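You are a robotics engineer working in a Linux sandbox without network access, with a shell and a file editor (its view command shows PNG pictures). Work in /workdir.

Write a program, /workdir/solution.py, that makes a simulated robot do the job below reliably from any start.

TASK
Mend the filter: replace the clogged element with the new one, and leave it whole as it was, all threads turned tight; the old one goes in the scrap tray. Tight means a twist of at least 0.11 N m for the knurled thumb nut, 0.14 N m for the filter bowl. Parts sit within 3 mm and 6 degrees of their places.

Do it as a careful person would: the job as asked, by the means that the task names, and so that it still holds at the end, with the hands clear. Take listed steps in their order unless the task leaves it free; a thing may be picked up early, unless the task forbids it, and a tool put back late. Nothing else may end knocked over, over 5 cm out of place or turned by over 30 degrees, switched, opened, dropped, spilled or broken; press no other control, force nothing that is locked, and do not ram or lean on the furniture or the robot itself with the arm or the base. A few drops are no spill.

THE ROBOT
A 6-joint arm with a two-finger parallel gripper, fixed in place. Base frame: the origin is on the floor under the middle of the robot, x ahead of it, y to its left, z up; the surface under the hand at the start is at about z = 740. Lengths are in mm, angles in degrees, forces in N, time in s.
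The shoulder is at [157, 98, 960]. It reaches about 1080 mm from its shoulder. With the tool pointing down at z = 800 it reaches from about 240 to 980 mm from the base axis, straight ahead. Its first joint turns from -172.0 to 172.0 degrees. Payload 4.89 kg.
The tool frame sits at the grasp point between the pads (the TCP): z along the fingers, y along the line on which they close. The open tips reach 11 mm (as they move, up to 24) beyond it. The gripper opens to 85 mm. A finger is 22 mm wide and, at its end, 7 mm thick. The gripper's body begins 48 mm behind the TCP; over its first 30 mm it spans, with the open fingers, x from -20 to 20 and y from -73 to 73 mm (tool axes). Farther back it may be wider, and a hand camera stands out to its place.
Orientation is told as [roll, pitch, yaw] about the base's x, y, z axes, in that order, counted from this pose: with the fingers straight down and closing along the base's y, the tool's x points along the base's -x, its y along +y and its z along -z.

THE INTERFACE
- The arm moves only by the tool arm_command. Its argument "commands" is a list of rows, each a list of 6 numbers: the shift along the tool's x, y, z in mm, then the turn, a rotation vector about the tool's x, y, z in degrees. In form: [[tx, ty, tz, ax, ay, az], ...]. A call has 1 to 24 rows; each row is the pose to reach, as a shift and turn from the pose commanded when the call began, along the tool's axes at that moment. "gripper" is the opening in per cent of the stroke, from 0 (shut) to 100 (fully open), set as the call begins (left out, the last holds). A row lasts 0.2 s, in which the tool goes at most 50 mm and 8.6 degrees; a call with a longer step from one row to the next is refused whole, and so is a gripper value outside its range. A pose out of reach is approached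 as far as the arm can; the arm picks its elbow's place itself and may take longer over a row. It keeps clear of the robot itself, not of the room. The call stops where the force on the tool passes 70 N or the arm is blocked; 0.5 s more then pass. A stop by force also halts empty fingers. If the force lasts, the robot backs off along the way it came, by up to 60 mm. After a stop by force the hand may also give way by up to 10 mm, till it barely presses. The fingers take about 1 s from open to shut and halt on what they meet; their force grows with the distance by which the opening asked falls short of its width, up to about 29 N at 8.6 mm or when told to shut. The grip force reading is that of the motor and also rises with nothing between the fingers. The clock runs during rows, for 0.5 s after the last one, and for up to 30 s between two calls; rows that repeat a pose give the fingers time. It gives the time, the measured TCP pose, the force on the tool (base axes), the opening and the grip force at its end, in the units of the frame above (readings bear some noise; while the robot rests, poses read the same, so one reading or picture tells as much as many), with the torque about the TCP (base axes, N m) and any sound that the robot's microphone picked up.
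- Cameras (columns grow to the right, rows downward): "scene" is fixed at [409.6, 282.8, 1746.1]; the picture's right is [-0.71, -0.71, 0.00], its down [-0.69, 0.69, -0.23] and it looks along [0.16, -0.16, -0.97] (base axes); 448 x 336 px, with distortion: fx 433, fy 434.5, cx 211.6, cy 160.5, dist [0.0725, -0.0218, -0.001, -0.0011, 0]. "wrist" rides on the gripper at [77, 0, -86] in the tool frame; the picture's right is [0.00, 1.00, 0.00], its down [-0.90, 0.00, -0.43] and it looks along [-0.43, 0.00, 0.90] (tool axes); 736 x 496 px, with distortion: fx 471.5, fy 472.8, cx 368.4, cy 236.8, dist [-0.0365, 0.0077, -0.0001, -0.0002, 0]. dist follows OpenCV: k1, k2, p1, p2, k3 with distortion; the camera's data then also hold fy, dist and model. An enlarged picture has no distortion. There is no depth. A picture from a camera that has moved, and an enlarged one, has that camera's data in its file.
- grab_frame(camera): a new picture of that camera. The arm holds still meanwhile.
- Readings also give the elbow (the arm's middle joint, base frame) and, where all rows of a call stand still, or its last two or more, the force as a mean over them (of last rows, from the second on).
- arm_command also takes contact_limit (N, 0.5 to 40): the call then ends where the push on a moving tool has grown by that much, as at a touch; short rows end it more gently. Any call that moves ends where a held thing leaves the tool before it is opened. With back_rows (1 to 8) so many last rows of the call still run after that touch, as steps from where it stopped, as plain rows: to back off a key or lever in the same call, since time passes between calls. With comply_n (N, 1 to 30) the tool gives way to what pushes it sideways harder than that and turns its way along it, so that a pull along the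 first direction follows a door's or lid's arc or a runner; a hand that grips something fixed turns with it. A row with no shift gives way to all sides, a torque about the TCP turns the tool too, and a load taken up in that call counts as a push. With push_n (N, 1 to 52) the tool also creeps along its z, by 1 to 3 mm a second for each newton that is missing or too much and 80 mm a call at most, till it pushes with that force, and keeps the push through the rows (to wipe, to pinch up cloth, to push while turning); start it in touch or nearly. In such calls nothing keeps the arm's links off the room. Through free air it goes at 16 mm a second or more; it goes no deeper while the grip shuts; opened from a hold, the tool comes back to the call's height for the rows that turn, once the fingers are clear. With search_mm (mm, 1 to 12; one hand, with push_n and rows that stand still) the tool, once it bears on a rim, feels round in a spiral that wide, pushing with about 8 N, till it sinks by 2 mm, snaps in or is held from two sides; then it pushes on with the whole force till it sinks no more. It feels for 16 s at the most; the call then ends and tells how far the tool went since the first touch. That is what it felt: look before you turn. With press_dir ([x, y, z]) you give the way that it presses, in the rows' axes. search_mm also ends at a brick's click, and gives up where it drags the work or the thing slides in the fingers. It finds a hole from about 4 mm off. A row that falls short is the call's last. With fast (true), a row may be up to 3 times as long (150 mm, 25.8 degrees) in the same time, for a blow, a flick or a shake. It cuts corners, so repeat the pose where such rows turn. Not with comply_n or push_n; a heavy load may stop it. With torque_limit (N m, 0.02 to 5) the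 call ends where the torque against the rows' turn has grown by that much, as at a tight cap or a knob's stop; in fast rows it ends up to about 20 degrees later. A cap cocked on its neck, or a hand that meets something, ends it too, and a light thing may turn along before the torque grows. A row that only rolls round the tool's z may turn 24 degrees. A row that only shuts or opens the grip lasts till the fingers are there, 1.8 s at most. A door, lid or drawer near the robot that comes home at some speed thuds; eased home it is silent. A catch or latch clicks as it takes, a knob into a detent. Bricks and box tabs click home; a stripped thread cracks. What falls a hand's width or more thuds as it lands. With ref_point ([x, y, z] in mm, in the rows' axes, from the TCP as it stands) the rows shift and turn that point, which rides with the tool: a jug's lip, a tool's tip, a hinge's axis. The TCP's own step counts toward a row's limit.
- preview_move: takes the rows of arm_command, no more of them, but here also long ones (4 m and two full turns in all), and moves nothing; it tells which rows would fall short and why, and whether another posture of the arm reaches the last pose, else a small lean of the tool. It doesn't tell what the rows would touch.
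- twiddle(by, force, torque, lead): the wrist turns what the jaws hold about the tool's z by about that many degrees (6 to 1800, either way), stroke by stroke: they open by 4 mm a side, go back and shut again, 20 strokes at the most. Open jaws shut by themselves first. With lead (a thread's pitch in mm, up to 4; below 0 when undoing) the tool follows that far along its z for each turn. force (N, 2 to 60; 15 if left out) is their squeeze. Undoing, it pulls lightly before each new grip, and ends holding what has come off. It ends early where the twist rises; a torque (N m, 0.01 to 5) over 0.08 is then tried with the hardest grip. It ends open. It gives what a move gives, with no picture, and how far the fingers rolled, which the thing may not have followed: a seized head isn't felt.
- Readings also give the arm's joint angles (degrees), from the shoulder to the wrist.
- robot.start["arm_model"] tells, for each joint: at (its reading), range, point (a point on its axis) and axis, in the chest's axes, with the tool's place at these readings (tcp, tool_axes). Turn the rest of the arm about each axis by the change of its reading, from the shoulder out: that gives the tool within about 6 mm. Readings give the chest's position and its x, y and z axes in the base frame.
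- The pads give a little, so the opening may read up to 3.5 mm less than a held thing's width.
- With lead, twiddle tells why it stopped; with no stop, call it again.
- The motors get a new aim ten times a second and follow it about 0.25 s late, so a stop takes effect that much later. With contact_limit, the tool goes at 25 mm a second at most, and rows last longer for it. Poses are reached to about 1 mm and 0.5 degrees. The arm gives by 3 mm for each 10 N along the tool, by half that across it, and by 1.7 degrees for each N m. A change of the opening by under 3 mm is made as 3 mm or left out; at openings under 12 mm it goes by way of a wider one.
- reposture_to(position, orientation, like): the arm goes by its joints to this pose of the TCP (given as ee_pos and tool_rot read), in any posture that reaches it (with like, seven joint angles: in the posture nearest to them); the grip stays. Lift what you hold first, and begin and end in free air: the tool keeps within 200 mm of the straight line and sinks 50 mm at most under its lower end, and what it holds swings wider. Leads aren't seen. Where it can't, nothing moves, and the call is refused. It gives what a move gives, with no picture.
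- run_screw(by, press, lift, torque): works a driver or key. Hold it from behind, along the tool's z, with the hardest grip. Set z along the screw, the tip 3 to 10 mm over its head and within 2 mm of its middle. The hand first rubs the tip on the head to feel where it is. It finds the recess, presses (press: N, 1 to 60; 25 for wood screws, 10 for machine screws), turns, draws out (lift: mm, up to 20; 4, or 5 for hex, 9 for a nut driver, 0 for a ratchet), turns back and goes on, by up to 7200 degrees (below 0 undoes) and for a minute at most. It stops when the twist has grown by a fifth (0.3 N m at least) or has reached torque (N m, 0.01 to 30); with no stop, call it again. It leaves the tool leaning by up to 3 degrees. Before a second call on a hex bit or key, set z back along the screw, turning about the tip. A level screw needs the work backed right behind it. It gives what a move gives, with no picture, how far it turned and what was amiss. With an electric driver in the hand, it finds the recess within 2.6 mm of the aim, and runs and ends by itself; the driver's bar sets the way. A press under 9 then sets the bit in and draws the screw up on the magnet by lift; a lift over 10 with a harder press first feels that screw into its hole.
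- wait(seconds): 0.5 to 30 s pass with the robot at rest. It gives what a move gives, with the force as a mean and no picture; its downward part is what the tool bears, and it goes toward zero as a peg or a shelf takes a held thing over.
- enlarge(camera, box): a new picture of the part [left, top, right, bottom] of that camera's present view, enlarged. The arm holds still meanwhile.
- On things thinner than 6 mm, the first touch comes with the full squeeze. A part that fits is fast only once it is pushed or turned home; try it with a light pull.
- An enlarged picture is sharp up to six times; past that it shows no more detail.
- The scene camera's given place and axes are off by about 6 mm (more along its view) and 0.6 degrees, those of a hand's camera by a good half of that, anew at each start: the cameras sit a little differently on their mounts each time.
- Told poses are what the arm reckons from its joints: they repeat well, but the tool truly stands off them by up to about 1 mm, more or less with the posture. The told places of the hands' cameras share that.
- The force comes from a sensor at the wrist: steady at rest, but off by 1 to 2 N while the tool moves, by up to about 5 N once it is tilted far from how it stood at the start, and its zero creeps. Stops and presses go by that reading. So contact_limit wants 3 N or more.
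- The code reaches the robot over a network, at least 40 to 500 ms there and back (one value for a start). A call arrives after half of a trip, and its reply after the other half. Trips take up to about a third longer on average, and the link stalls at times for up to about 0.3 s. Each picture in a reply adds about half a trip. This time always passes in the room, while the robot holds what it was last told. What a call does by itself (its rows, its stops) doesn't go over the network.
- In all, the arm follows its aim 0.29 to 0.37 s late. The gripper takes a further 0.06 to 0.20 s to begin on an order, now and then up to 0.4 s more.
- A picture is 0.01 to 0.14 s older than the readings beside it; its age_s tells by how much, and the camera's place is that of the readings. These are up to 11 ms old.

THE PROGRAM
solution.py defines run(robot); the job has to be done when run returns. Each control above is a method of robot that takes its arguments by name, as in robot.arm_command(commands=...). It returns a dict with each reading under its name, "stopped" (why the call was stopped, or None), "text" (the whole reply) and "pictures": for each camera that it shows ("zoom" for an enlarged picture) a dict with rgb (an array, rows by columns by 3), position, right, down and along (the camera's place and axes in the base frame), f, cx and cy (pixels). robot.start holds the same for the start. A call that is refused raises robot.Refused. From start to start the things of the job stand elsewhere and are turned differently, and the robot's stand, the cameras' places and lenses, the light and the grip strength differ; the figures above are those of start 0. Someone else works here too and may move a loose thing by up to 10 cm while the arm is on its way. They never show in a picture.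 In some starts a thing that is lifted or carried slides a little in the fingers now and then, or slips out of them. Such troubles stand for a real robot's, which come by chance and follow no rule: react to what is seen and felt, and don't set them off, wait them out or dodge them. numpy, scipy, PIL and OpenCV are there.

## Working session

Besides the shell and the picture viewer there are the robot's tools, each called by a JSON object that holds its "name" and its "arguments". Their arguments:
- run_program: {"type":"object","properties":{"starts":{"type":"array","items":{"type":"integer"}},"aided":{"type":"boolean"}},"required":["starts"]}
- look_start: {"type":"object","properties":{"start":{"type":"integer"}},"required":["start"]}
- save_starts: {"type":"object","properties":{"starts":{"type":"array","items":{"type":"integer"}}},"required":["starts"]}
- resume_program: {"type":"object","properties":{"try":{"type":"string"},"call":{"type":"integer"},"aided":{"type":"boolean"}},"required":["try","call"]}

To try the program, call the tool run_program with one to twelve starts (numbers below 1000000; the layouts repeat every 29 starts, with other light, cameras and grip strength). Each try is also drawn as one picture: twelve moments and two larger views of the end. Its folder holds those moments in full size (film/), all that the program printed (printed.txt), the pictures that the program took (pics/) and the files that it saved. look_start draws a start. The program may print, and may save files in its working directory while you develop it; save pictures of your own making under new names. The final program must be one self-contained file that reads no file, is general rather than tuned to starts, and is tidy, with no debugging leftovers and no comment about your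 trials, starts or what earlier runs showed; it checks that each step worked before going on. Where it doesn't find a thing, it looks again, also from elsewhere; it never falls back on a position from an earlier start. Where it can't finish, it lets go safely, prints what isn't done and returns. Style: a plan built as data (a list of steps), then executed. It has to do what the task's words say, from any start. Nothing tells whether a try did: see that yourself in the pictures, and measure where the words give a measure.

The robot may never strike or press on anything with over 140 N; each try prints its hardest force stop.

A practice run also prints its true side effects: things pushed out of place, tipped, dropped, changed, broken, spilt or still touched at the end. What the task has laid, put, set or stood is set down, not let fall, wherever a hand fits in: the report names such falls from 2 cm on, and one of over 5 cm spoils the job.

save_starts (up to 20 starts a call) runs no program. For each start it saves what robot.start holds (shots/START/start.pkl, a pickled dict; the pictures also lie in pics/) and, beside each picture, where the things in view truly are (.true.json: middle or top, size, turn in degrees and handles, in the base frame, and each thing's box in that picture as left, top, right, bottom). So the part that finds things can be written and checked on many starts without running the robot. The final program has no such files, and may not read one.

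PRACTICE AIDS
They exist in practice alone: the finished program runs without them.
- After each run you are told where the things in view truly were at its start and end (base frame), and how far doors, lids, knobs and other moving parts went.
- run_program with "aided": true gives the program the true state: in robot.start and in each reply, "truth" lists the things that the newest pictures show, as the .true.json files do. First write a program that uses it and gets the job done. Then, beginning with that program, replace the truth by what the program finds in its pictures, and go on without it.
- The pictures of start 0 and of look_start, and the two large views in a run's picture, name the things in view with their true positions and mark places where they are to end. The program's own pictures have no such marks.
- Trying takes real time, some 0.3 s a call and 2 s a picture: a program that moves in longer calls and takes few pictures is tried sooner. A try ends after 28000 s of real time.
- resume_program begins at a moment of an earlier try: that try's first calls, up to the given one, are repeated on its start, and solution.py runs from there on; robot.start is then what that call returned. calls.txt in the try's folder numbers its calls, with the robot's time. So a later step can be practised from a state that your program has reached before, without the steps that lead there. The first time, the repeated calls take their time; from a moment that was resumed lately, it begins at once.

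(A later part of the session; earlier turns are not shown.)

```bash
cd /workdir/dev; cat p5_job.py
```

```text
# ---------------------------------------------------------------- the work

CRUISE = TABLE + 177            # with the TCP at this height the empty hand passes over everything
LOW = TABLE + 36                # a part is carried no lower than this
MOST_LEAN = 60.0                # how far the tool may lean to stand a part up
BERTH = 26.0                    # how wide a berth a carried part gives to other things
AMPLE = 10.0                    # room beyond this does not count in choosing a pose
YAWS = np.arange(-150.0, 151.0, 10.0)
LOOKOUTS = [Aim(np.array([x, y, z], float), yaw, 5) for x, y, z, yaw in (
    (620, 30, 1130, 0), (620, 400, 1130, 0), (720, 230, 1130, 0), (480, 230, 1130, 0), (600, 560, 1100, 40),
    (640, -200, 1130, -30), (700, 330, 1060, 90), (740, 60, 1060, -90))]


class Job:
    def __init__(self, robot):
        self.robot = robot
        self.arm = Arm(robot)
        self.bench = Bench()
        self.mount = np.zeros(6)
        self.hand_from_camera = camera_pose(robot.start["pictures"]["wrist"]).inverse @ self.arm.hand
        self.held = None        # the part in the fingers,
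        self.grasp = None       # its pose in the tool frame,
        self.spun = 0.0         # and its heading less the tool's
        self.plain = True       # whether the last look has shown plainly how it is held
        self.offers = 0         # how often it has been offered to the filter as it is held
        self.balked = []        # the poses in which the fingers have failed to get hold of a loose part

    # -- getting about and looking

    def go(self, aim, **options):
        if self.arm.move(aim, **options):
            raise Trouble("the arm was stopped on its way")

    def feel(self, aim, step=1.5, limit=3.0):
        """Move slowly to a pose. True if something was touched on the way."""
        return self.arm.move(aim, step=step, contact_limit=limit)

    def travel(self, aim, opening=None):
        """Go to a pose over whatever is in the way, and come down on it with care."""
        here = self.arm.aim
        if flat_distance(here.point, aim.point) > 15 or max(abs(here.yaw - aim.yaw), abs(here.pitch - aim.pitch)) > 8:
            if self.held:
                self.carry(aim)
            else:
                self.rise()
                if aim.point[2] < CRUISE:
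                    self.go(aim.at(CRUISE), opening=opening)
        sinking = aim.point[2] < min(self.arm.aim.point[2], CRUISE) - 12
        self.go(aim, rest=1, opening=opening, **{"contact_limit": 12.0} if sinking else {})
        self.arm.tare()

    def carry(self, aim):
        """Take the held part over a pose, rising as late and sinking as early as what stands about allows.

        The fingers stay high enough not to trap the part against the ground, should it fall.
        """
        here, fingers = self.arm.aim, hand_points(self.arm.opening)
        load = np.vstack([fingers, self.grasp(self.held.body)])
        tumbling = TABLE + FLOORS[BOARD] + np.hypot(self.held.height, 2 * self.held.radius) + 4

        def least_height(stage):
            stage = stage.raised(max(LOW - stage.hand(load)[:, 2].min(), tumbling - stage.hand(fingers)[:, 2].min()))
            while (stage.point[2] < CRUISE + self.held.hold
                   and self.bench.room(stage.within_reach().hand(load), None) < BERTH):
                stage = stage.raised(8)
            return stage.point[2]

        stages = [here] + here.way_to(aim.at(here.point[2]), CARRYING_STEP)
        needed = np.array([here.point[2], *map(least_height, stages), aim.point[2]])
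        heights = np.minimum(np.maximum.accumulate(needed), np.maximum.accumulate(needed[::-1])[::-1])
        way = [here]
        for stage, z in zip(stages, heights[1:]):
            way += way[-1].way_to(stage.at(z), 1.2 * CARRYING_STEP)
        if self.arm.follow(way[1:]):
            raise Trouble("the arm was stopped on its way")

    def rise(self):
        """Take the empty hand straight up to cruising height, or lift a held part gently off what it rests on."""
        here = self.arm.aim
        if not self.held:
            if here.point[2] < CRUISE - 2:
                self.arm.move(here.at(CRUISE), step=12)
        elif self.feel(here.raised(20), 1.5, 13.0):
            self.let_go()
            raise Trouble("the part in the hand is held fast")

    def look(self):
        """A picture from the hand. What is held is measured in it, and then left out of it."""
        picture = self.robot.grab_frame(camera="wrist")["pictures"]["wrist"]
        view = View(picture, self.mount, camera_pose(picture) @ self.hand_from_camera, self.arm.opening)
        if self.held:
            self.measure_grasp(view)
            view.hide((view.hand @ self.grasp)(rims(self.held.shape)))
        return view

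    def find(self, thing, last=None):
        """Look for a thing from above its last place, and then from all round the bench."""
        near = [Aim(at_height(last.origin, z), yaw) for z, yaw in ((950, 0), (1040, 70), (1040, -70))] if last else []
        score, pose = SEEN - 0.05, None
        for aim in near + LOOKOUTS:
            self.travel(aim, None if self.held else STROKE)
            score, pose = best([(score, pose), self.bench.search(thing, self.look())])
            if score > 0.52:
                break
        if pose is None:
            raise Trouble(f"the {thing.name} is nowhere to be seen")
        self.bench.places[thing] = pose

    def line_up(self, thing, aim_for, opening=None):
        """Go to the pose that `aim_for` gives for a thing, till a look from there shows it unmoved."""
        for _ in range(5):
            aim = aim_for()
            self.travel(aim, opening)
            view = self.look()
            if not self.bench.sight(thing, view):
                if isinstance(thing, Part):
                    self.bench.mirages.append(self.bench.places[thing](thing.middle))
                self.find(thing, self.bench.places[thing])
                continue
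            for part in self.bench.loose_parts():
                if part is not thing and view.shows(self.bench.places[part](rims(part.shape))).mean() > 0.6:
                    self.bench.sight(part, view, SURE)
            if flat_distance(aim_for().point, aim.point) < 8:
                return view
        raise Trouble(f"the {thing.name} cannot be kept in sight")

    def look_over(self, thing):
        self.line_up(thing, lambda: Aim(at_height(self.bench.places[thing].origin + [25, 0, 0], TABLE + 220)), STROKE)

    def openness(self, aim, part):
        """Up to 1: how free the camera's view of a loose part is from this pose."""
        eye = aim.within_reach().hand(self.hand_from_camera.inverse.origin)
        top = self.bench.places[part](part.middle) + 8 * UP
        return min(self.bench.room(sight_line(top, eye), part) / part.radius, 1.0)

    def vantage(self, part):
        """A pose high over a loose part from which the least is in the way; of a lying guard it shows an end."""
        pose = self.bench.places[part]
        point = at_height(pose(part.middle), CRUISE)
        aims = [Aim(point, yaw) for yaw in (0, 60, -60, 120, -120)]
        if part is GUARD and not pose.stands:
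            endwise = [Aim(point - 50 * at_height(way, 0), heading(way)) for way in (pose.axis, -pose.axis)]
            aims = sorted(endwise, key=lambda aim: abs(aim.yaw - self.arm.aim.yaw / 4)) + aims
        aims = [aim for aim in aims if abs(aim.yaw) <= YAWS[-1]
                and self.bench.room(aim.within_reach().hand(hand_points(STROKE)), part) > AMPLE]
        return max(aims, key=lambda aim: self.openness(aim, part), default=Aim(point).raised(60))

    def merit(self, aim, part, opening=None):
        """How good a pose is for taking or leaving a part: by its room, its reach and a straight wrist."""
        openings = (part.gape, 2 * part.radius) if opening is None else (opening,)
        room = self.bench.room(aim.hand(np.vstack([hand_points(width) for width in openings])), part)
        reach = min(spare_reach(aim.hand) + 4, spare_reach(aim.at(CRUISE).hand) + 50)
        wrist = abs(self.arm.yaw_for_wrist(aim.point, 0) - aim.yaw)
        return min(room, reach, WRIST_END - wrist, AMPLE) - abs(aim.yaw) / 100

    # -- holding

    def close_on(self, part, pose, aim):
        """Shut the fingers on a part that is at `pose`."""
        self.arm.grip(0)
        if not -3.5 < self.arm.opening - 2 * part.radius < 2.0:
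            self.arm.grip(part.gape)
            raise Trouble(f"the fingers did not close squarely on the {part.name}")
        self.note_held(part, pose, aim)

    def note_held(self, part, pose, aim):
        inside = aim.hand.inverse @ pose
        lean = np.degrees(np.arctan2(inside.axis[0], inside.axis[2]))
        self.held, self.grasp = part, Pose(inside.origin * [1, 0, 1], turn("y", lean))
        self.spun = heading(pose.axes[:, 1]) - 90.0 - aim.yaw
        self.plain, self.offers = True, 0
        self.arm.held_width = self.arm.opening
        self.bench.places.pop(part, None)

    def held_pose(self):
        return self.arm.hand @ self.grasp @ Pose(0 * UP, turn("z", self.spun))

    def let_go(self):
        part, pose = self.held, self.held_pose()
        self.arm.grip(part.gape)
        self.held = None
        return pose

    def measure_grasp(self, view):
        """See how the held part sits in the fingers: it may have slid along its axis, or even swung."""
        shape, before = self.held.shape, view.hand @ self.grasp
        starts = view.scan(shape, [before @ Pose(-6 * UP)], (0, 0, 8), 0.5) or [before]
        pose = fit(shape, starts[0], [view], (0.1, 0.3, 3, 0, 0, 0), (3, 2, 2))
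        pinch = Pose(view.hand([0, 0, 12]), view.hand.axes)
        turned = [pinch @ Pose(0 * UP, turn("y", angle)) @ pinch.inverse @ before for angle in steps_within(40, 4)]
        for reach, spread in (((9, 0, 15), (3, 0.3, 3, 0.2, 5, 0)), ((12, 3, 33), (3, 3, 3, 5, 5, 0))):
            starts = [pose] + view.scan(shape, turned, reach, reach[2] / 15)
            swung = max((fit(shape, start, [view], spread, (4, 3, 2, 2)) for start in starts),
                        key=lambda fitted: view.match(shape, fitted))
            if view.match(shape, swung) > view.match(shape, pose) + 0.12:
                pose = swung
            self.plain = view.match(shape, pose) > SEEN
            if self.plain:
                break
        self.grasp = view.hand.inverse @ pose

    @property
    def lean(self):
        """How far the tool has to lean for the held part to be upright."""
        return float(np.degrees(np.arctan2(self.grasp.axis[0], -self.grasp.axis[2])))

    def aim_to_stand(self, foot, yaw):
        if abs(self.lean) > MOST_LEAN:
            raise Trouble(f"the {self.held.name} has swung round in the fingers")
        return Aim(foot - tool_axes(yaw, self.lean) @ self.grasp.origin, yaw, self.lean)

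    def grasps(self, part, pose):
        """The poses in which the fingers might take a loose part, each with the part's pose as it is meant.

        One that lies is best taken aslant from its top, so that it can be stood up; or else about its middle.
        """
        if pose.stands:
            return [(Aim(pose.origin + part.hold * UP, yaw), pose) for yaw in YAWS]
        neck = max(part.height - 18, min(part.height, 15))
        ways = [(end, neck, pitch, about) for end in part.ends(pose)[:1 + part.two_ended]
                for pitch, about in ((-40, 180), (50, 0))]
        ways += [(pose, *way) for way in itertools.product(part.wall / 2 + np.array([0, -8, 8]),
                                                           (0, -20, 25), (0, 180))]
        options = []
        for end, along, pitch, about in ways:
            yaw = wrap(heading(end.axis) + about)
            depth = np.clip(part.radius - 8, 6, 20 if abs(pitch) > 30 else 12)
            aim = Aim(end(along * UP) - tool_axes(yaw, pitch)[:, 2] * (tip_reach(2 * part.radius) - depth), yaw, pitch)
            options += [(aim.raised(rise), end) for rise in (0, 3)]
        return options

    def hover(self, aim, part):
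        """The pose above a grasp from which the hand has its last look."""
        top = self.bench.places[part](rims(part.shape))[:, 2].max()
        return aim.at(max(aim.point[2], top + 10) + 30)

    def best_grasp(self, part):
        def worth(option):
            aim, pose = option
            uprighting = -aim.hand.axis @ pose.axis > np.cos(np.radians(MOST_LEAN))
            failures = sum(aim.unlikeness(other) < 25 for other in self.balked)
            return (min(self.merit(aim, part), AMPLE if uprighting else 2.0) - 8 * failures
                    + 2 * max(self.openness(self.hover(aim, part), part), 0))

        return max(self.grasps(part, self.bench.places[part]), key=worth)

    def drag(self, part):
        """Press the shut fingers on top of a hemmed-in part, and roll or slide it to where there is more room."""
        pose = self.bench.places[part]
        lying = not pose.stands

        def promise(way):
            there = Pose(pose.origin + 25 * way, pose.axes)
            path = self.bench.room(np.vstack([there(part.body), there(part.body) - 12 * way]) + 3 * UP, part)
            inland = self.bench.edge.local(there(part.middle))[0] - 40
            return min(path, inland, 5) + max(self.merit(aim, part) for aim, _ in self.grasps(part, there))

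        way = max((turn("z", heading(pose.axis) + angle)[:, 0] for angle in range(90, 450, 180 if lying else 45)),
                  key=promise)
        top = pose(part.wall / 2 * UP) + part.radius * UP - 5 * way if lying else pose(part.height * UP)
        aim = max((Aim(top - tip_reach(0) * tool_axes(yaw, pitch)[:, 2], yaw, pitch)
                   for yaw in YAWS for pitch in (0, 20)), key=lambda aim: self.merit(aim, part, 0) - aim.pitch / 5)
        if self.merit(aim, part, 0) < -3:
            self.bench.mirages.append(pose(part.middle))
            raise Trouble(f"the {part.name} cannot be got at")
        self.travel(aim.raised(20), 0)
        if not self.feel(aim.raised(-8)):
            self.bench.mirages.append(pose(part.middle))
            raise Trouble(f"the {part.name} is not where it seemed to be")
        self.go(replace(self.arm.aim, point=self.arm.aim.point + 24 * way), step=3, push_n=4.0)
        self.go(self.arm.aim.raised(15), step=5)
        self.balked = []
        self.find(part, pose)

    def make_room(self, part):
        """Get a good look at a loose part, and drag one that is low or lies out of a tight place."""
        for _ in range(5):
            view = self.line_up(part, lambda: self.vantage(part), STROKE)
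            self.bench.places[part] = refit(part, self.bench.places[part], [view])
            tall = self.bench.places[part].stands and part.height > 2 * part.radius
            if tall or (len(self.balked) < 2 and self.merit(self.best_grasp(part)[0], part) > -0.5):
                return view
            self.drag(part)
        raise Trouble(f"the {part.name} is hemmed in")
< truncated lines 287-316 >
...alked, self.bench.mirages = [], []
        self.go(self.arm.aim.raised(25), step=8)

    def lower_onto(self, aim, slack):
        """Lower the held part till it bears. True if it does so at `aim`, or at most `slack` higher."""
        highest = (aim.hand @ self.grasp).origin[2] + slack
        early = self.arm.aim.point[2] > aim.point[2] + 7 and self.feel(aim.raised(7), 2.5)
        if not (early or self.feel(aim.raised(-6), 1.0)):
            raise Trouble(f"the {self.held.name} finds nothing to rest on")
        if self.held_pose().origin[2] > highest:
            self.look()
        return self.held_pose().origin[2] <= highest

    def overhang(self, aim):
        """How far the fingers reach below the held part in this pose."""
        part, fingers = (aim.hand(points)[:, 2].min()
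                         for points in (self.grasp(self.held.body), hand_points(self.arm.opening)))
        return max(part - fingers, 0.0)

    def leave(self, aim_for):
        """Rest the held part at the pose that `aim_for` gives, let it go and see where it is."""
        part = self.held
        self.travel(aim_for().raised(24 + self.overhang(aim_for())))
        self.look()
        aim = aim_for()
        self.go(aim.raised(16 + self.overhang(aim)))
        if not self.lower_onto(aim, (6.0 if self.plain else 20.0) + self.overhang(aim)):
            raise Trouble(f"the {part.name} meets something above its place")
        self.bench.places[part] = self.let_go()
        self.rise()
        self.line_up(part, lambda: self.vantage(part))

    def lay_down(self):
        """Lay the held part on the open table with its top toward the robot, where it can be stood up."""
        part = self.held
        spot = max(self.bench.open_table(), key=lambda spot: min(self.bench.room(spot[None] + 25 * UP, part), 90))

        def aim_for():
            pitch = self.lean - np.copysign(90, self.lean)
            yaw = np.clip(wrap(heading(-spot) - heading(tool_axes(0, pitch) @ self.grasp.axis)), -135, 135)
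            return Aim(spot + part.radius * UP - tool_axes(yaw, pitch) @ self.grasp(part.middle), yaw, pitch)

        self.leave(aim_for)

    def set_down(self, spots):
        """Stand the held part on the first of the spots that has room for it and the hand, and is within reach."""
        part, options = self.held, []
        overhang = self.overhang(self.aim_to_stand(spots[0], 0))
        for foot in spots:
            merits = [self.merit(self.aim_to_stand(foot + overhang * UP, yaw), part) for yaw in YAWS]
            apart = self.bench.room(foot + part.body + 10 * UP, part) - 6 - 0.2 * part.height
            near = spare_reach(Aim(foot + part.hold * UP).hand) + 4
            options.append((min(max(merits), apart, near), foot, YAWS[np.argmax(merits)]))
            if options[-1][0] > 4:
                break
        _, foot, yaw = best(options)
        self.leave(lambda: self.aim_to_stand(foot, yaw))

    # -- the filter

    def over_filter(self, z, yaw=0.0):
        return Aim(at_height(self.bench.places[HEAD].origin, z), yaw)

    def tug(self):
        """Pull lightly on what is held. True if it is fast."""
        low, slack = self.arm.aim, min(self.arm.force[2], 0.0)
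        self.arm.move(low.raised(2.5), step=1.3, rest=2)
        fast = self.arm.force[2] < slack - 3.0 or self.feel(low.raised(10), 1.0, 5.0)
        if fast:
            self.arm.move(low, step=1.3)
        return fast

    def wind_back(self, part, z, wrist):
        """Open round a threaded part, roll the wrist to this angle and centre the hand again."""
        self.arm.roll(self.arm.wrist - wrist, opening=2 * part.radius + 9)
        self.go(self.over_filter(z, self.arm.aim.yaw))

    def unscrew(self, part, z):
        """Turn a part off its thread, stroke by stroke, till a pull shows it loose; it ends held."""
        self.arm.grip(0)
        for _ in range(int(1.6 * part.catch / part.lead) + 4):
            if abs(self.arm.opening - 2 * part.radius) > 3.5:
                break
            if not self.tug():
                return
            self.wind_back(part, z, WRIST_END)
            self.arm.roll(self.arm.wrist + WRIST_END, part.lead, opening=0)
            z = min(z + part.lead * 2 * WRIST_END / 360, TABLE + part.seat + part.catch + part.hold)
        self.arm.grip(part.gape)
        raise Trouble(f"the {part.name} does not come off its thread")

    def take_off(self, part):
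        """Take the uppermost part off the filter."""
        self.line_up(HEAD, lambda: self.over_filter(CRUISE + 8), part.gape)
        seat = self.bench.seat_of(part)
        aim = self.over_filter(seat.origin[2] + part.hold)
        self.go(aim.at(max(aim.point[2], seat.origin[2] + part.height + 20) + 10))
        if self.feel(aim, 4.0) and self.arm.hand.origin[2] > aim.point[2] + 4:
            raise Trouble(f"the hand met something on its way to the {part.name}")
        if part.lead:
            self.unscrew(part, aim.point[2])
            self.note_held(part, Pose(self.arm.hand.origin - part.hold * UP), self.arm.aim)
        else:
            self.close_on(part, seat, replace(aim, point=self.arm.hand.origin))
        self.bench.fitted.remove(part)
        self.rise()

    def offer(self, part, yaw_for):
        """Lower the held part onto the filter till it bears on its seat, thread or catch."""
        clear = TABLE + max(solid.high for solid in (ROD, *stacked(self.bench.fitted))) + 10

        def aim_at(z):
            return self.aim_to_stand(at_height(self.bench.places[HEAD].origin, z), yaw_for())

        self.line_up(HEAD, lambda: aim_at(clear + 8))
        self.offers += 1
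        if not self.sits_square():
            raise Trouble(f"the {part.name} has slid in the fingers")
        self.go(aim_at(clear - 4))
        for attempt in range(6):
            if self.lower_onto(aim_at(TABLE + part.seat + part.catch), 2.8):
                return
            if attempt % 2:
                self.arm.wriggle()
                self.bench.places[HEAD].origin[:2] = self.held_pose().origin[:2]
        raise Trouble(f"the {part.name} meets something above its place")

    def sits_square(self):
        """Whether the held part is near enough to how it should be held to be fitted so."""
        aside, _, deep = self.grasp.origin
        overlap = self.held.wall + tip_reach(2 * self.held.radius) - deep
        straight = 180 - self.grasp.tilt < (2.5 if self.held.lead else 10)
        return self.plain and straight and abs(aside) < 8 and deep > self.held.hold - 10 and overlap > 3

    def screw_on(self, part):
        """Turn a part that bears on its thread down to its seat and tighten it."""
        travel = 360 * part.catch / part.lead
        turned, snug = 0.0, False
        while not snug:
            first, start = turned == 0, self.arm.wrist
            near = turned + 2 * WRIST_END > travel - 240
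            starting = dict(about=self.grasp.origin, push_n=3.0) if first else {}
            snug = self.arm.roll(start - WRIST_END, part.lead, 8.0 if first or near else 15.0,
                                 opening=0, torque_limit=0.08, **starting)
            turned += self.arm.wrist - start
            z = TABLE + part.seat + part.hold + max(part.catch - part.lead * turned / 360, 0.0)
            if first:
                if not self.tug():
                    raise Trouble(f"the {part.name} did not catch its thread")
                self.held = None
                self.bench.fitted.append(part)
                self.arm.held_width = None
            if turned > travel + 1100:
                raise Trouble(f"the {part.name} does not reach its seat")
            if not snug or self.arm.wrist > WRIST_END - 35:
                self.wind_back(part, z, 0 if snug else -WRIST_END)
        if turned < travel - 450:
            raise Trouble(f"the {part.name} binds on its thread")
        self.tighten(part)

    def tighten(self, part):
        self.arm.grip(0)
        twists = []
        while len(twists) < 14 and (not twists or twists[-1] < 1.5 * part.tight):
            self.arm.roll(-2.5, part.lead)
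            twists.append(abs(self.arm.twist))
        if np.median(twists[-3:]) < 1.15 * part.tight and twists[-1] < 1.5 * part.tight:
            raise Trouble(f"the {part.name} does not get tight")

    def push_home(self, part):
        """Press a part into its catch with the fingertips, which stand on its top."""
        top = self.over_filter(TABLE + part.seat + part.height + tip_reach(part.radius), self.arm.aim.yaw)
        self.go(top.raised(14), step=12)
        self.arm.grip(part.radius)
        self.feel(top.raised(-4), 1.0)
        before = self.arm.hand.origin[2]
        self.feel(top.raised(-14), 0.8, 29.0)
        home = "snap" in self.arm.reading["text"] or self.arm.hand.origin[2] < before - 0.8
        self.arm.move(self.arm.aim.raised(14), step=3)
        if not home:
            raise Trouble(f"the {part.name} does not snap into place")

    def shows_fitted(self, part, most):
        """Whether a look shows the part on the filter, at most this far above its seat."""
        view = self.line_up(HEAD, lambda: self.over_filter(CRUISE + 8), STROKE)
        seat = self.bench.seat_of(part)
        starts = view.scan(part.shape, [seat @ Pose(most / 2 * UP)], (0, 0, most / 2 + 1), 1.0)
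        poses = [fit(part.shape, start, [view], (0.4, 0.4, 3, 0.3, 0.3, 0)) for start in starts]
        return any(self.bench.score(part, pose, view) > SEEN and pose.origin[2] < seat.origin[2] + most
                   for pose in poses)

    def fetch(self, part):
        """Get a part into the hand from wherever it is, held so that it can be stood upright."""
        if self.held is None and part in self.bench.fitted:
            self.take_off(part)
        elif self.held is None:
            self.pick_up(part)
        if abs(self.lean) > MOST_LEAN:
            self.lay_down()
            self.pick_up(part)

    def recover(self, trouble, part=None):
        """Get the hand into the clear after a trouble, and find out where the step's part and the board now are."""
        if isinstance(trouble, Slipped) and self.held:
            where, part, self.held = self.held_pose().origin, self.held, None
            self.bench.places[part] = Pose(self.bench.resting(where, part))
            self.robot.wait(seconds=2.0)
        elif not self.held:
            self.arm.grip(min(self.arm.opening + 10, STROKE))
        self.rise()
        if part is None or self.held:
            return
        if part in self.bench.fitted:
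            self.bench.fitted.remove(part)
        last = self.bench.places.pop(part, None)
        by_filter = last is None or flat_distance(last.origin, self.bench.places[HEAD].origin) < 60
        if by_filter and self.shows_fitted(part, 14):
            self.bench.fitted.append(part)
        else:
            self.find(part, last or self.bench.places[HEAD])
        self.look_over(BOARD)

    # -- the steps

    def survey(self):
        """Find the board and the tray, learn the table round them, and find the filter and the new element."""
        def locate(*things):
            for thing in things:
                score, pose = best(self.bench.search(thing, view) for view in views)
                if score > 0.55:
                    self.bench.places[thing] = pose
                else:
                    self.find(thing)

        views = []
        for aim in LOOKOUTS[:2]:
            self.travel(aim, STROKE)
            views.append(self.look())
        self.bench.table_colour = np.median(np.vstack([view.rgb[view.free > 0] for view in views]), 0)
        locate(BOARD, TRAY)
        self.bench.take_in(views)
        locate(HEAD, NEW)

    def measure_filter(self):
        """Look at the filter from all round, which also tells how the camera sits on the hand."""
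        views = [self.line_up(HEAD, lambda: self.over_filter(TABLE + 290), STROKE)]
        shape = HEAD.shape + stacked([GUARD]) + stacked([BOWL])[:1]
        for yaw in (-90, 90, 0):
            self.travel(self.over_filter(TABLE + 185, yaw))
            views.append(self.look())
            self.mount[:] = 0
            for view in views:
                view.set_mount(self.mount)
            pose = fit(shape, self.bench.places[HEAD], views, LEVEL, (16, 12, 8, 5, 3, 2, 2, 2), mount=self.mount)
            self.bench.places[HEAD] = pose
        if min(view.match(shape, pose) for view in views) < 0.55:
            self.mount[:] = 0
            raise Trouble("the views of the filter do not agree")

    def make_ready(self, part):
        """Stand the new part in its pocket if it lies, or stands where the others are to go."""
        if self.held is None:
            place = self.bench.places[part]
            others = [other for other in self.bench.fitted if other.pocket]
            spot = self.bench.places[BOARD].local(place.origin)
            if place.stands and all(flat_distance(spot, other.pocket) > other.radius + 43 for other in others):
                return
        self.park(part)

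    def park(self, part):
        if self.held is None:
            self.look_over(BOARD)
        self.fetch(part)
        self.set_down(self.bench.spots(part))
        if not self.bench.places[part].stands:
            raise Trouble(f"the {part.name} fell over")

    def scrap(self, part):
        places = self.bench.places
        if self.held is None:
            self.look_over(TRAY)
        self.fetch(part)
        self.set_down([places[TRAY](FLOORS[TRAY] * UP)])
        self.look_over(TRAY)
        if np.abs(places[TRAY].local(places[part](part.middle))[:2]).max() > 42:
            raise Trouble(f"the {part.name} is not in the tray")

    def put_on(self, part):
        """Fit a part on the filter and make it fast."""
        self.fetch(part)
        if self.offers > 1 or not self.sits_square():
            self.park(part)
            self.fetch(part)
        head = self.bench.places[HEAD]
        if part.lead:
            self.offer(part, lambda: self.arm.yaw_for_wrist(head.origin, -WRIST_END))
        else:
            turned = wrap(heading(head.axes[:, 0]) - self.spun) * (part is GUARD)
            self.offer(part, lambda: turned if abs(turned) < 135 else wrap(turned + 180))
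        if part.lead:
            self.screw_on(part)
            self.arm.grip(part.gape)
        else:
            self.let_go()
            self.bench.fitted.append(part)
            if part.catch:
                self.push_home(part)
        self.rise()
        if not self.shows_fitted(part, 2.5):
            raise Trouble(f"the {part.name} is not on its seat")

    def withdraw(self):
        self.travel(LOOKOUTS[0], STROKE)

    def give_up(self):
        """Leave what is held standing on the bench, and take the hand away."""
        if self.held and abs(self.lean) > MOST_LEAN:
            self.lay_down()
        elif self.held:
            self.set_down(self.bench.open_table())
        self.withdraw()
```

```bash
cd /workdir; sed -n 630,720p runs/032_start158/log.txt | cut -c1-260; sed -n 283,320p dev/p5_job.py; cat dev/p6_plan.py
```

```text
 > offer filter bowl .
  > carry <759.5 69.3 942.2 y156 p0.2>
   316 t676 729.5 269.6 932.1 r 0.2 -0.1 62.1 F -1.1 0.4 -0.3 T 0.02 w 2.9 stopped in row 15: the held thing left the tool
         TRUE filter bowl 738 281 778 yaw 29 tilt 90
         SLID filter bowl [-13.8  -2.7 154.1] tilt 90
   ! carry Slipped('it slipped out of the fingers')
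  ! offer Slipped('it slipped out of the fingers')
 > recover it slipped out of the fingers filter bowl
  317 t679 729.5 269.5 932.2 r 0.2 0.0 62.0 F -1.3 0.2 0.6 T 0.02 w 0.0
        TRUE filter bowl 742 283 778 yaw 29 tilt 90
  > find filter bowl [729.5 270.1 754.0 tilt 0 yaw 0]
   318 t682 729.6 269.6 949.4 r 0.1 0.0 -0.2 F -0.7 -0.4 0.6 T 0.0 w 84.8
    319 PIC put_on-bowl_find
   < search filter bowl (0.68 [721.8 325.4 764.9 tilt 91 yaw -60])
  320 t685 733.1 369.7 959.8 r 0.0 0.0 -0.1 F -0.2 -0.8 0.4 T 0.01 w 84.8
   321 PIC put_on-bowl_line_up
  < sight service board True [708.2 368.9 740.0 tilt 0 yaw -120] 0.73
  < sight bowl guard True [777.6 410.1 751.6 tilt 0 yaw -156] 0.81
   < search filter bowl (0.51 [723.1 320.5 764.8 tilt 90 yaw -60])
  < sight filter bowl False [721.8 325.4 764.9 tilt 91 yaw -60] 0.32
 > pick_up filter bowl
  322 t688 744.9 284.7 917.4 r 0.1 0.0 -0.1 F -0.7 -0.9 0.5 T 0.01 w 84.8
   323 PIC put_on-bowl_line_up
  < sight filter bowl True [723.8 326.2 764.9 tilt 90 yaw -61] 0.67
  < sight bowl guard True [777.3 410.4 751.6 tilt 0 yaw -156] 0.82
  < best_grasp <739.0 298.8 777.0 y-61 p0.0> 9.39
  < best_grasp <739.0 298.8 777.0 y-61 p0.0> 9.39
  324 t691 739.1 298.8 917.0 r 0.0 -0.1 -60.9 F -0.3 -0.9 0.5 T 0.03 w 74.0
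  325 t696 739.0 298.9 829.9 r 0.0 -0.1 -60.8 F -0.4 -0.9 0.0 T 0.02 w 74.0
   326 PIC put_on-bowl_approach
   < search filter bowl (0.27 [731.7 331.1 778.7 tilt 90 yaw 60])
  < sight filter bowl True [723.0 319.6 765.6 tilt 90 yaw -62] 0.50
  327 t698 733.3 300.5 821.8 r 0.0 -0.1 -61.8 F -0.6 -0.7 -0.5 T 0.03 w 64.0
  328 t702 733.1 300.2 777.1 r 0.0 -0.1 -61.8 F -0.5 0.3 0.9 T 0.01 w 64.0
  329 t704 733.1 300.2 777.3 r 0.0 -0.1 -61.8 F -0.6 0.4 0.9 T 0.01 w 48.4
  330 t706 732.6 300.2 801.8 r 0.0 -0.1 -61.8 F -0.9 -0.3 0.0 T 0.01 w 48.4
        TRUE filter bowl 742 283 803 yaw 29 tilt 90
        HOLD filter bowl [-19.6   0.2  -1.2] tilt 90
 > lay_down
  > carry <775.9 -349.0 797.9 y135 p-0.9>
   331 t712 751.1 34.1 923.8 r 0.3 -0.3 18.6 F -0.6 -0.2 0.0 T 0.01 w 48.4
         TRUE filter bowl 770 40 925 yaw 109 tilt 90
   332 t718 772.9 -305.3 884.0 r 0.2 -1.0 121.4 F 0.1 0.3 -0.3 T 0.02 w 48.4
         TRUE filter bowl 763 -289 884 yaw -147 tilt 93
   333 t719 775.7 -348.9 884.6 r -0.1 -1.0 135.1 F -0.8 -0.8 -0.3 T 0.0 w 48.4
         TRUE filter bowl 762 -336 885 yaw -133 tilt 93
  334 t723 776.0 -349.1 798.2 r -0.1 -1.0 135.1 F 0.0 -0.1 0.8 T 0.02 w 48.4
        TRUE filter bowl 763 -335 798 yaw -133 tilt 93
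   335 PIC put_on-bowl_leave
   < measure_grasp filter bowl 22.47 -0.30 8.77 lean -90.92 match 0.51
  336 t725 776.9 -349.7 789.8 r -0.1 -1.0 135.1 F -0.1 -0.4 0.3 T 0.03 w 48.4
        TRUE filter bowl 763 -336 790 yaw -133 tilt 93
  337 t726 776.3 -350.1 780.9 r -0.1 -1.0 135.1 F -0.8 -0.9 -0.2 T 0.02 w 48.4
        TRUE filter bowl 763 -336 781 yaw -133 tilt 93
  338 t730 776.6 -349.8 767.9 r -0.1 -1.0 135.1 F 0.2 -0.6 1.0 T 0.01 w 48.4
        TRUE filter bowl 763 -336 768 yaw -133 tilt 93
  ! lay_down Trouble('the filter bowl finds nothing to rest on')
 > recover the filter bowl finds nothing to rest on filter bowl
  339 t734 776.2 -349.7 788.0 r 0.5 -0.5 135.0 F -0.2 0.0 0.2 T 0.01 w 48.4
        TRUE filter bowl 763 -336 788 yaw -133 tilt 93
 > lay_down
  340 t735 776.4 -349.8 797.8 r -0.1 -1.0 135.1 F -0.9 -1.0 -0.4 T 0.0 w 48.4
        TRUE filter bowl 763 -336 798 yaw -133 tilt 93
   341 PIC put_on-bowl_leave
   < measure_grasp filter bowl 22.45 -0.42 8.75 lean -90.93 match 0.52
  342 t736 775.4 -350.7 790.0 r -0.1 -1.0 135.1 F 0.0 -0.3 -0.2 T 0.03 w 48.4
        TRUE filter bowl 762 -337 790 yaw -133 tilt 93
  343 t738 776.1 -349.8 781.2 r -0.1 -1.0 135.1 F -0.1 -0.5 0.0 T 0.02 w 48.4
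        TRUE filter bowl 763 -336 781 yaw -133 tilt 93
  344 t742 776.6 -349.8 768.1 r -0.1 -1.0 134.6 F -0.5 -0.8 0.5 T 0.02 w 48.4
        TRUE filter bowl 763 -336 768 yaw -133 tilt 93
  ! lay_down Trouble('the filter bowl finds nothing to rest on')
 > recover the filter bowl finds nothing to rest on filter bowl
  345 t745 776.7 -349.4 788.3 r -0.1 -0.9 134.6 F -0.7 -0.6 -0.3 T 0.01 w 48.4
        TRUE filter bowl 763 -336 788 yaw -133 tilt 93
 > lay_down
  346 t746 775.3 -349.4 798.0 r 0.3 -0.8 135.0 F -0.2 -0.6 -0.2 T 0.03 w 48.4
        TRUE filter bowl 762 -336 798 yaw -133 tilt 93
   347 PIC put_on-bowl_leave
   < measure_grasp filter bowl 22.42 -0.51 8.74 lean -90.93 match 0.53
  348 t748 776.0 -350.1 789.3 r 0.2 -0.9 134.9 F 0.2 -0.3 -0.2 T 0.04 w 48.4
        TRUE filter bowl 762 -337 789 yaw -133 tilt 93
  349 t750 775.9 -349.8 780.6 r 0.2 -0.9 134.9 F -0.7 -0.9 0.4 T 0.03 w 48.4
        TRUE filter bowl 762 -336 780 yaw -133 tilt 93
  350 t753 776.1 -349.8 768.6 r -0.3 -0.8 135.0 F -0.4 -1.0 0.1 T 0.04 w 48.4
        TRUE filter bowl 763 -336 768 yaw -133 tilt 93
  ! lay_down Trouble('the filter bowl finds nothing to rest on')
 > recover the filter bowl finds nothing to rest on filter bowl
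  351 t756 776.2 -349.5 788.2 r -0.3 -0.8 135.0 F -0.1 -0.3 -0.4 T 0.01 w 48.4
        TRUE filter bowl 763 -336 788 yaw -133 tilt 93
 > lay_down
            if tall or (len(self.balked) < 2 and self.merit(self.best_grasp(part)[0], part) > -0.5):
                return view
            self.drag(part)
        raise Trouble(f"the {part.name} is hemmed in")

    def approach(self, part):
        """Bring the open hand over a loose part and measure that closely. Gives the grasp to be made."""
        places = self.bench.places
        views = [self.make_room(part)]
        for _ in range(3):
            meant, pose = self.best_grasp(part)
            self.travel(self.hover(meant, part), part.gape + 10)
            if self.openness(self.arm.aim, part) < 0.5:
                return meant, pose
            views.append(self.look())
            seen = self.bench.sight(part, views[-1], STILL / 2)
            if not seen or flat_distance(pose(part.middle), places[part](part.middle)) > 10:
                break
            places[part] = refit(part, places[part], views)
            aim, pose = min(self.grasps(part, places[part]), key=lambda option: option[0].unlikeness(meant))
            if aim.unlikeness(meant) < 30:
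                return aim, pose
        self.balked.append(meant)
        raise Trouble(f"the {part.name} is no longer where it was")

    def pick_up(self, part):
        """Take a loose part, whether it stands or lies."""
        aim, pose = self.approach(part)
        self.balked.append(aim)
        self.go(aim.at(self.arm.aim.point[2] - 8), opening=part.gape)
        if self.feel(aim, 3.0) and self.arm.hand.origin[2] > aim.point[2] + 4:
            raise Trouble(f"the hand met something on its way to the {part.name}")
        self.close_on(part, pose, replace(aim, point=self.arm.hand.origin))
        self.balked, self.bench.mirages = [], []
        self.go(self.arm.aim.raised(25), step=8)

    def lower_onto(self, aim, slack):
        """Lower the held part till it bears. True if it does so at `aim`, or at most `slack` higher."""


# ---------------------------------------------------------------- the plan

PLAN = [
    ("look over the bench", Job.survey),
    ("measure the filter", Job.measure_filter),
    ("stand the new element ready", Job.make_ready, NEW),
    ("pull off the guard", Job.park, GUARD),
    ("unscrew the bowl", Job.park, BOWL),
    ("unscrew the thumb nut", Job.park, NUT),
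    ("lift off the baffle", Job.park, BAFFLE),
    ("put the clogged element in the scrap tray", Job.scrap, OLD),
    ("fit the new element", Job.put_on, NEW),
    ("fit the baffle", Job.put_on, BAFFLE),
    ("screw the thumb nut tight", Job.put_on, NUT),
    ("screw the bowl tight", Job.put_on, BOWL),
    ("push the guard home", Job.put_on, GUARD),
    ("take the hand away", Job.withdraw),
]
ATTEMPTS = 9


def carry_out(job, name, action, *arguments):
    """Try a step till it works. False if it never does."""
    trouble = None
    for _ in range(ATTEMPTS):
        try:
            if trouble:
                job.recover(trouble, *arguments)
            action(job, *arguments)
            return True
        except (Trouble, job.robot.Refused) as error:
            trouble = error
            print(f"{name}: {error}")
    return False


def run(robot):
    job = Job(robot)
    for index, step in enumerate(PLAN):
        if not carry_out(job, *step):
            carry_out(job, "let go safely", Job.give_up)
            print("Not done:", "; ".join(name for name, *_ in PLAN[index:]))
            return
    print("The filter is mended.")
```

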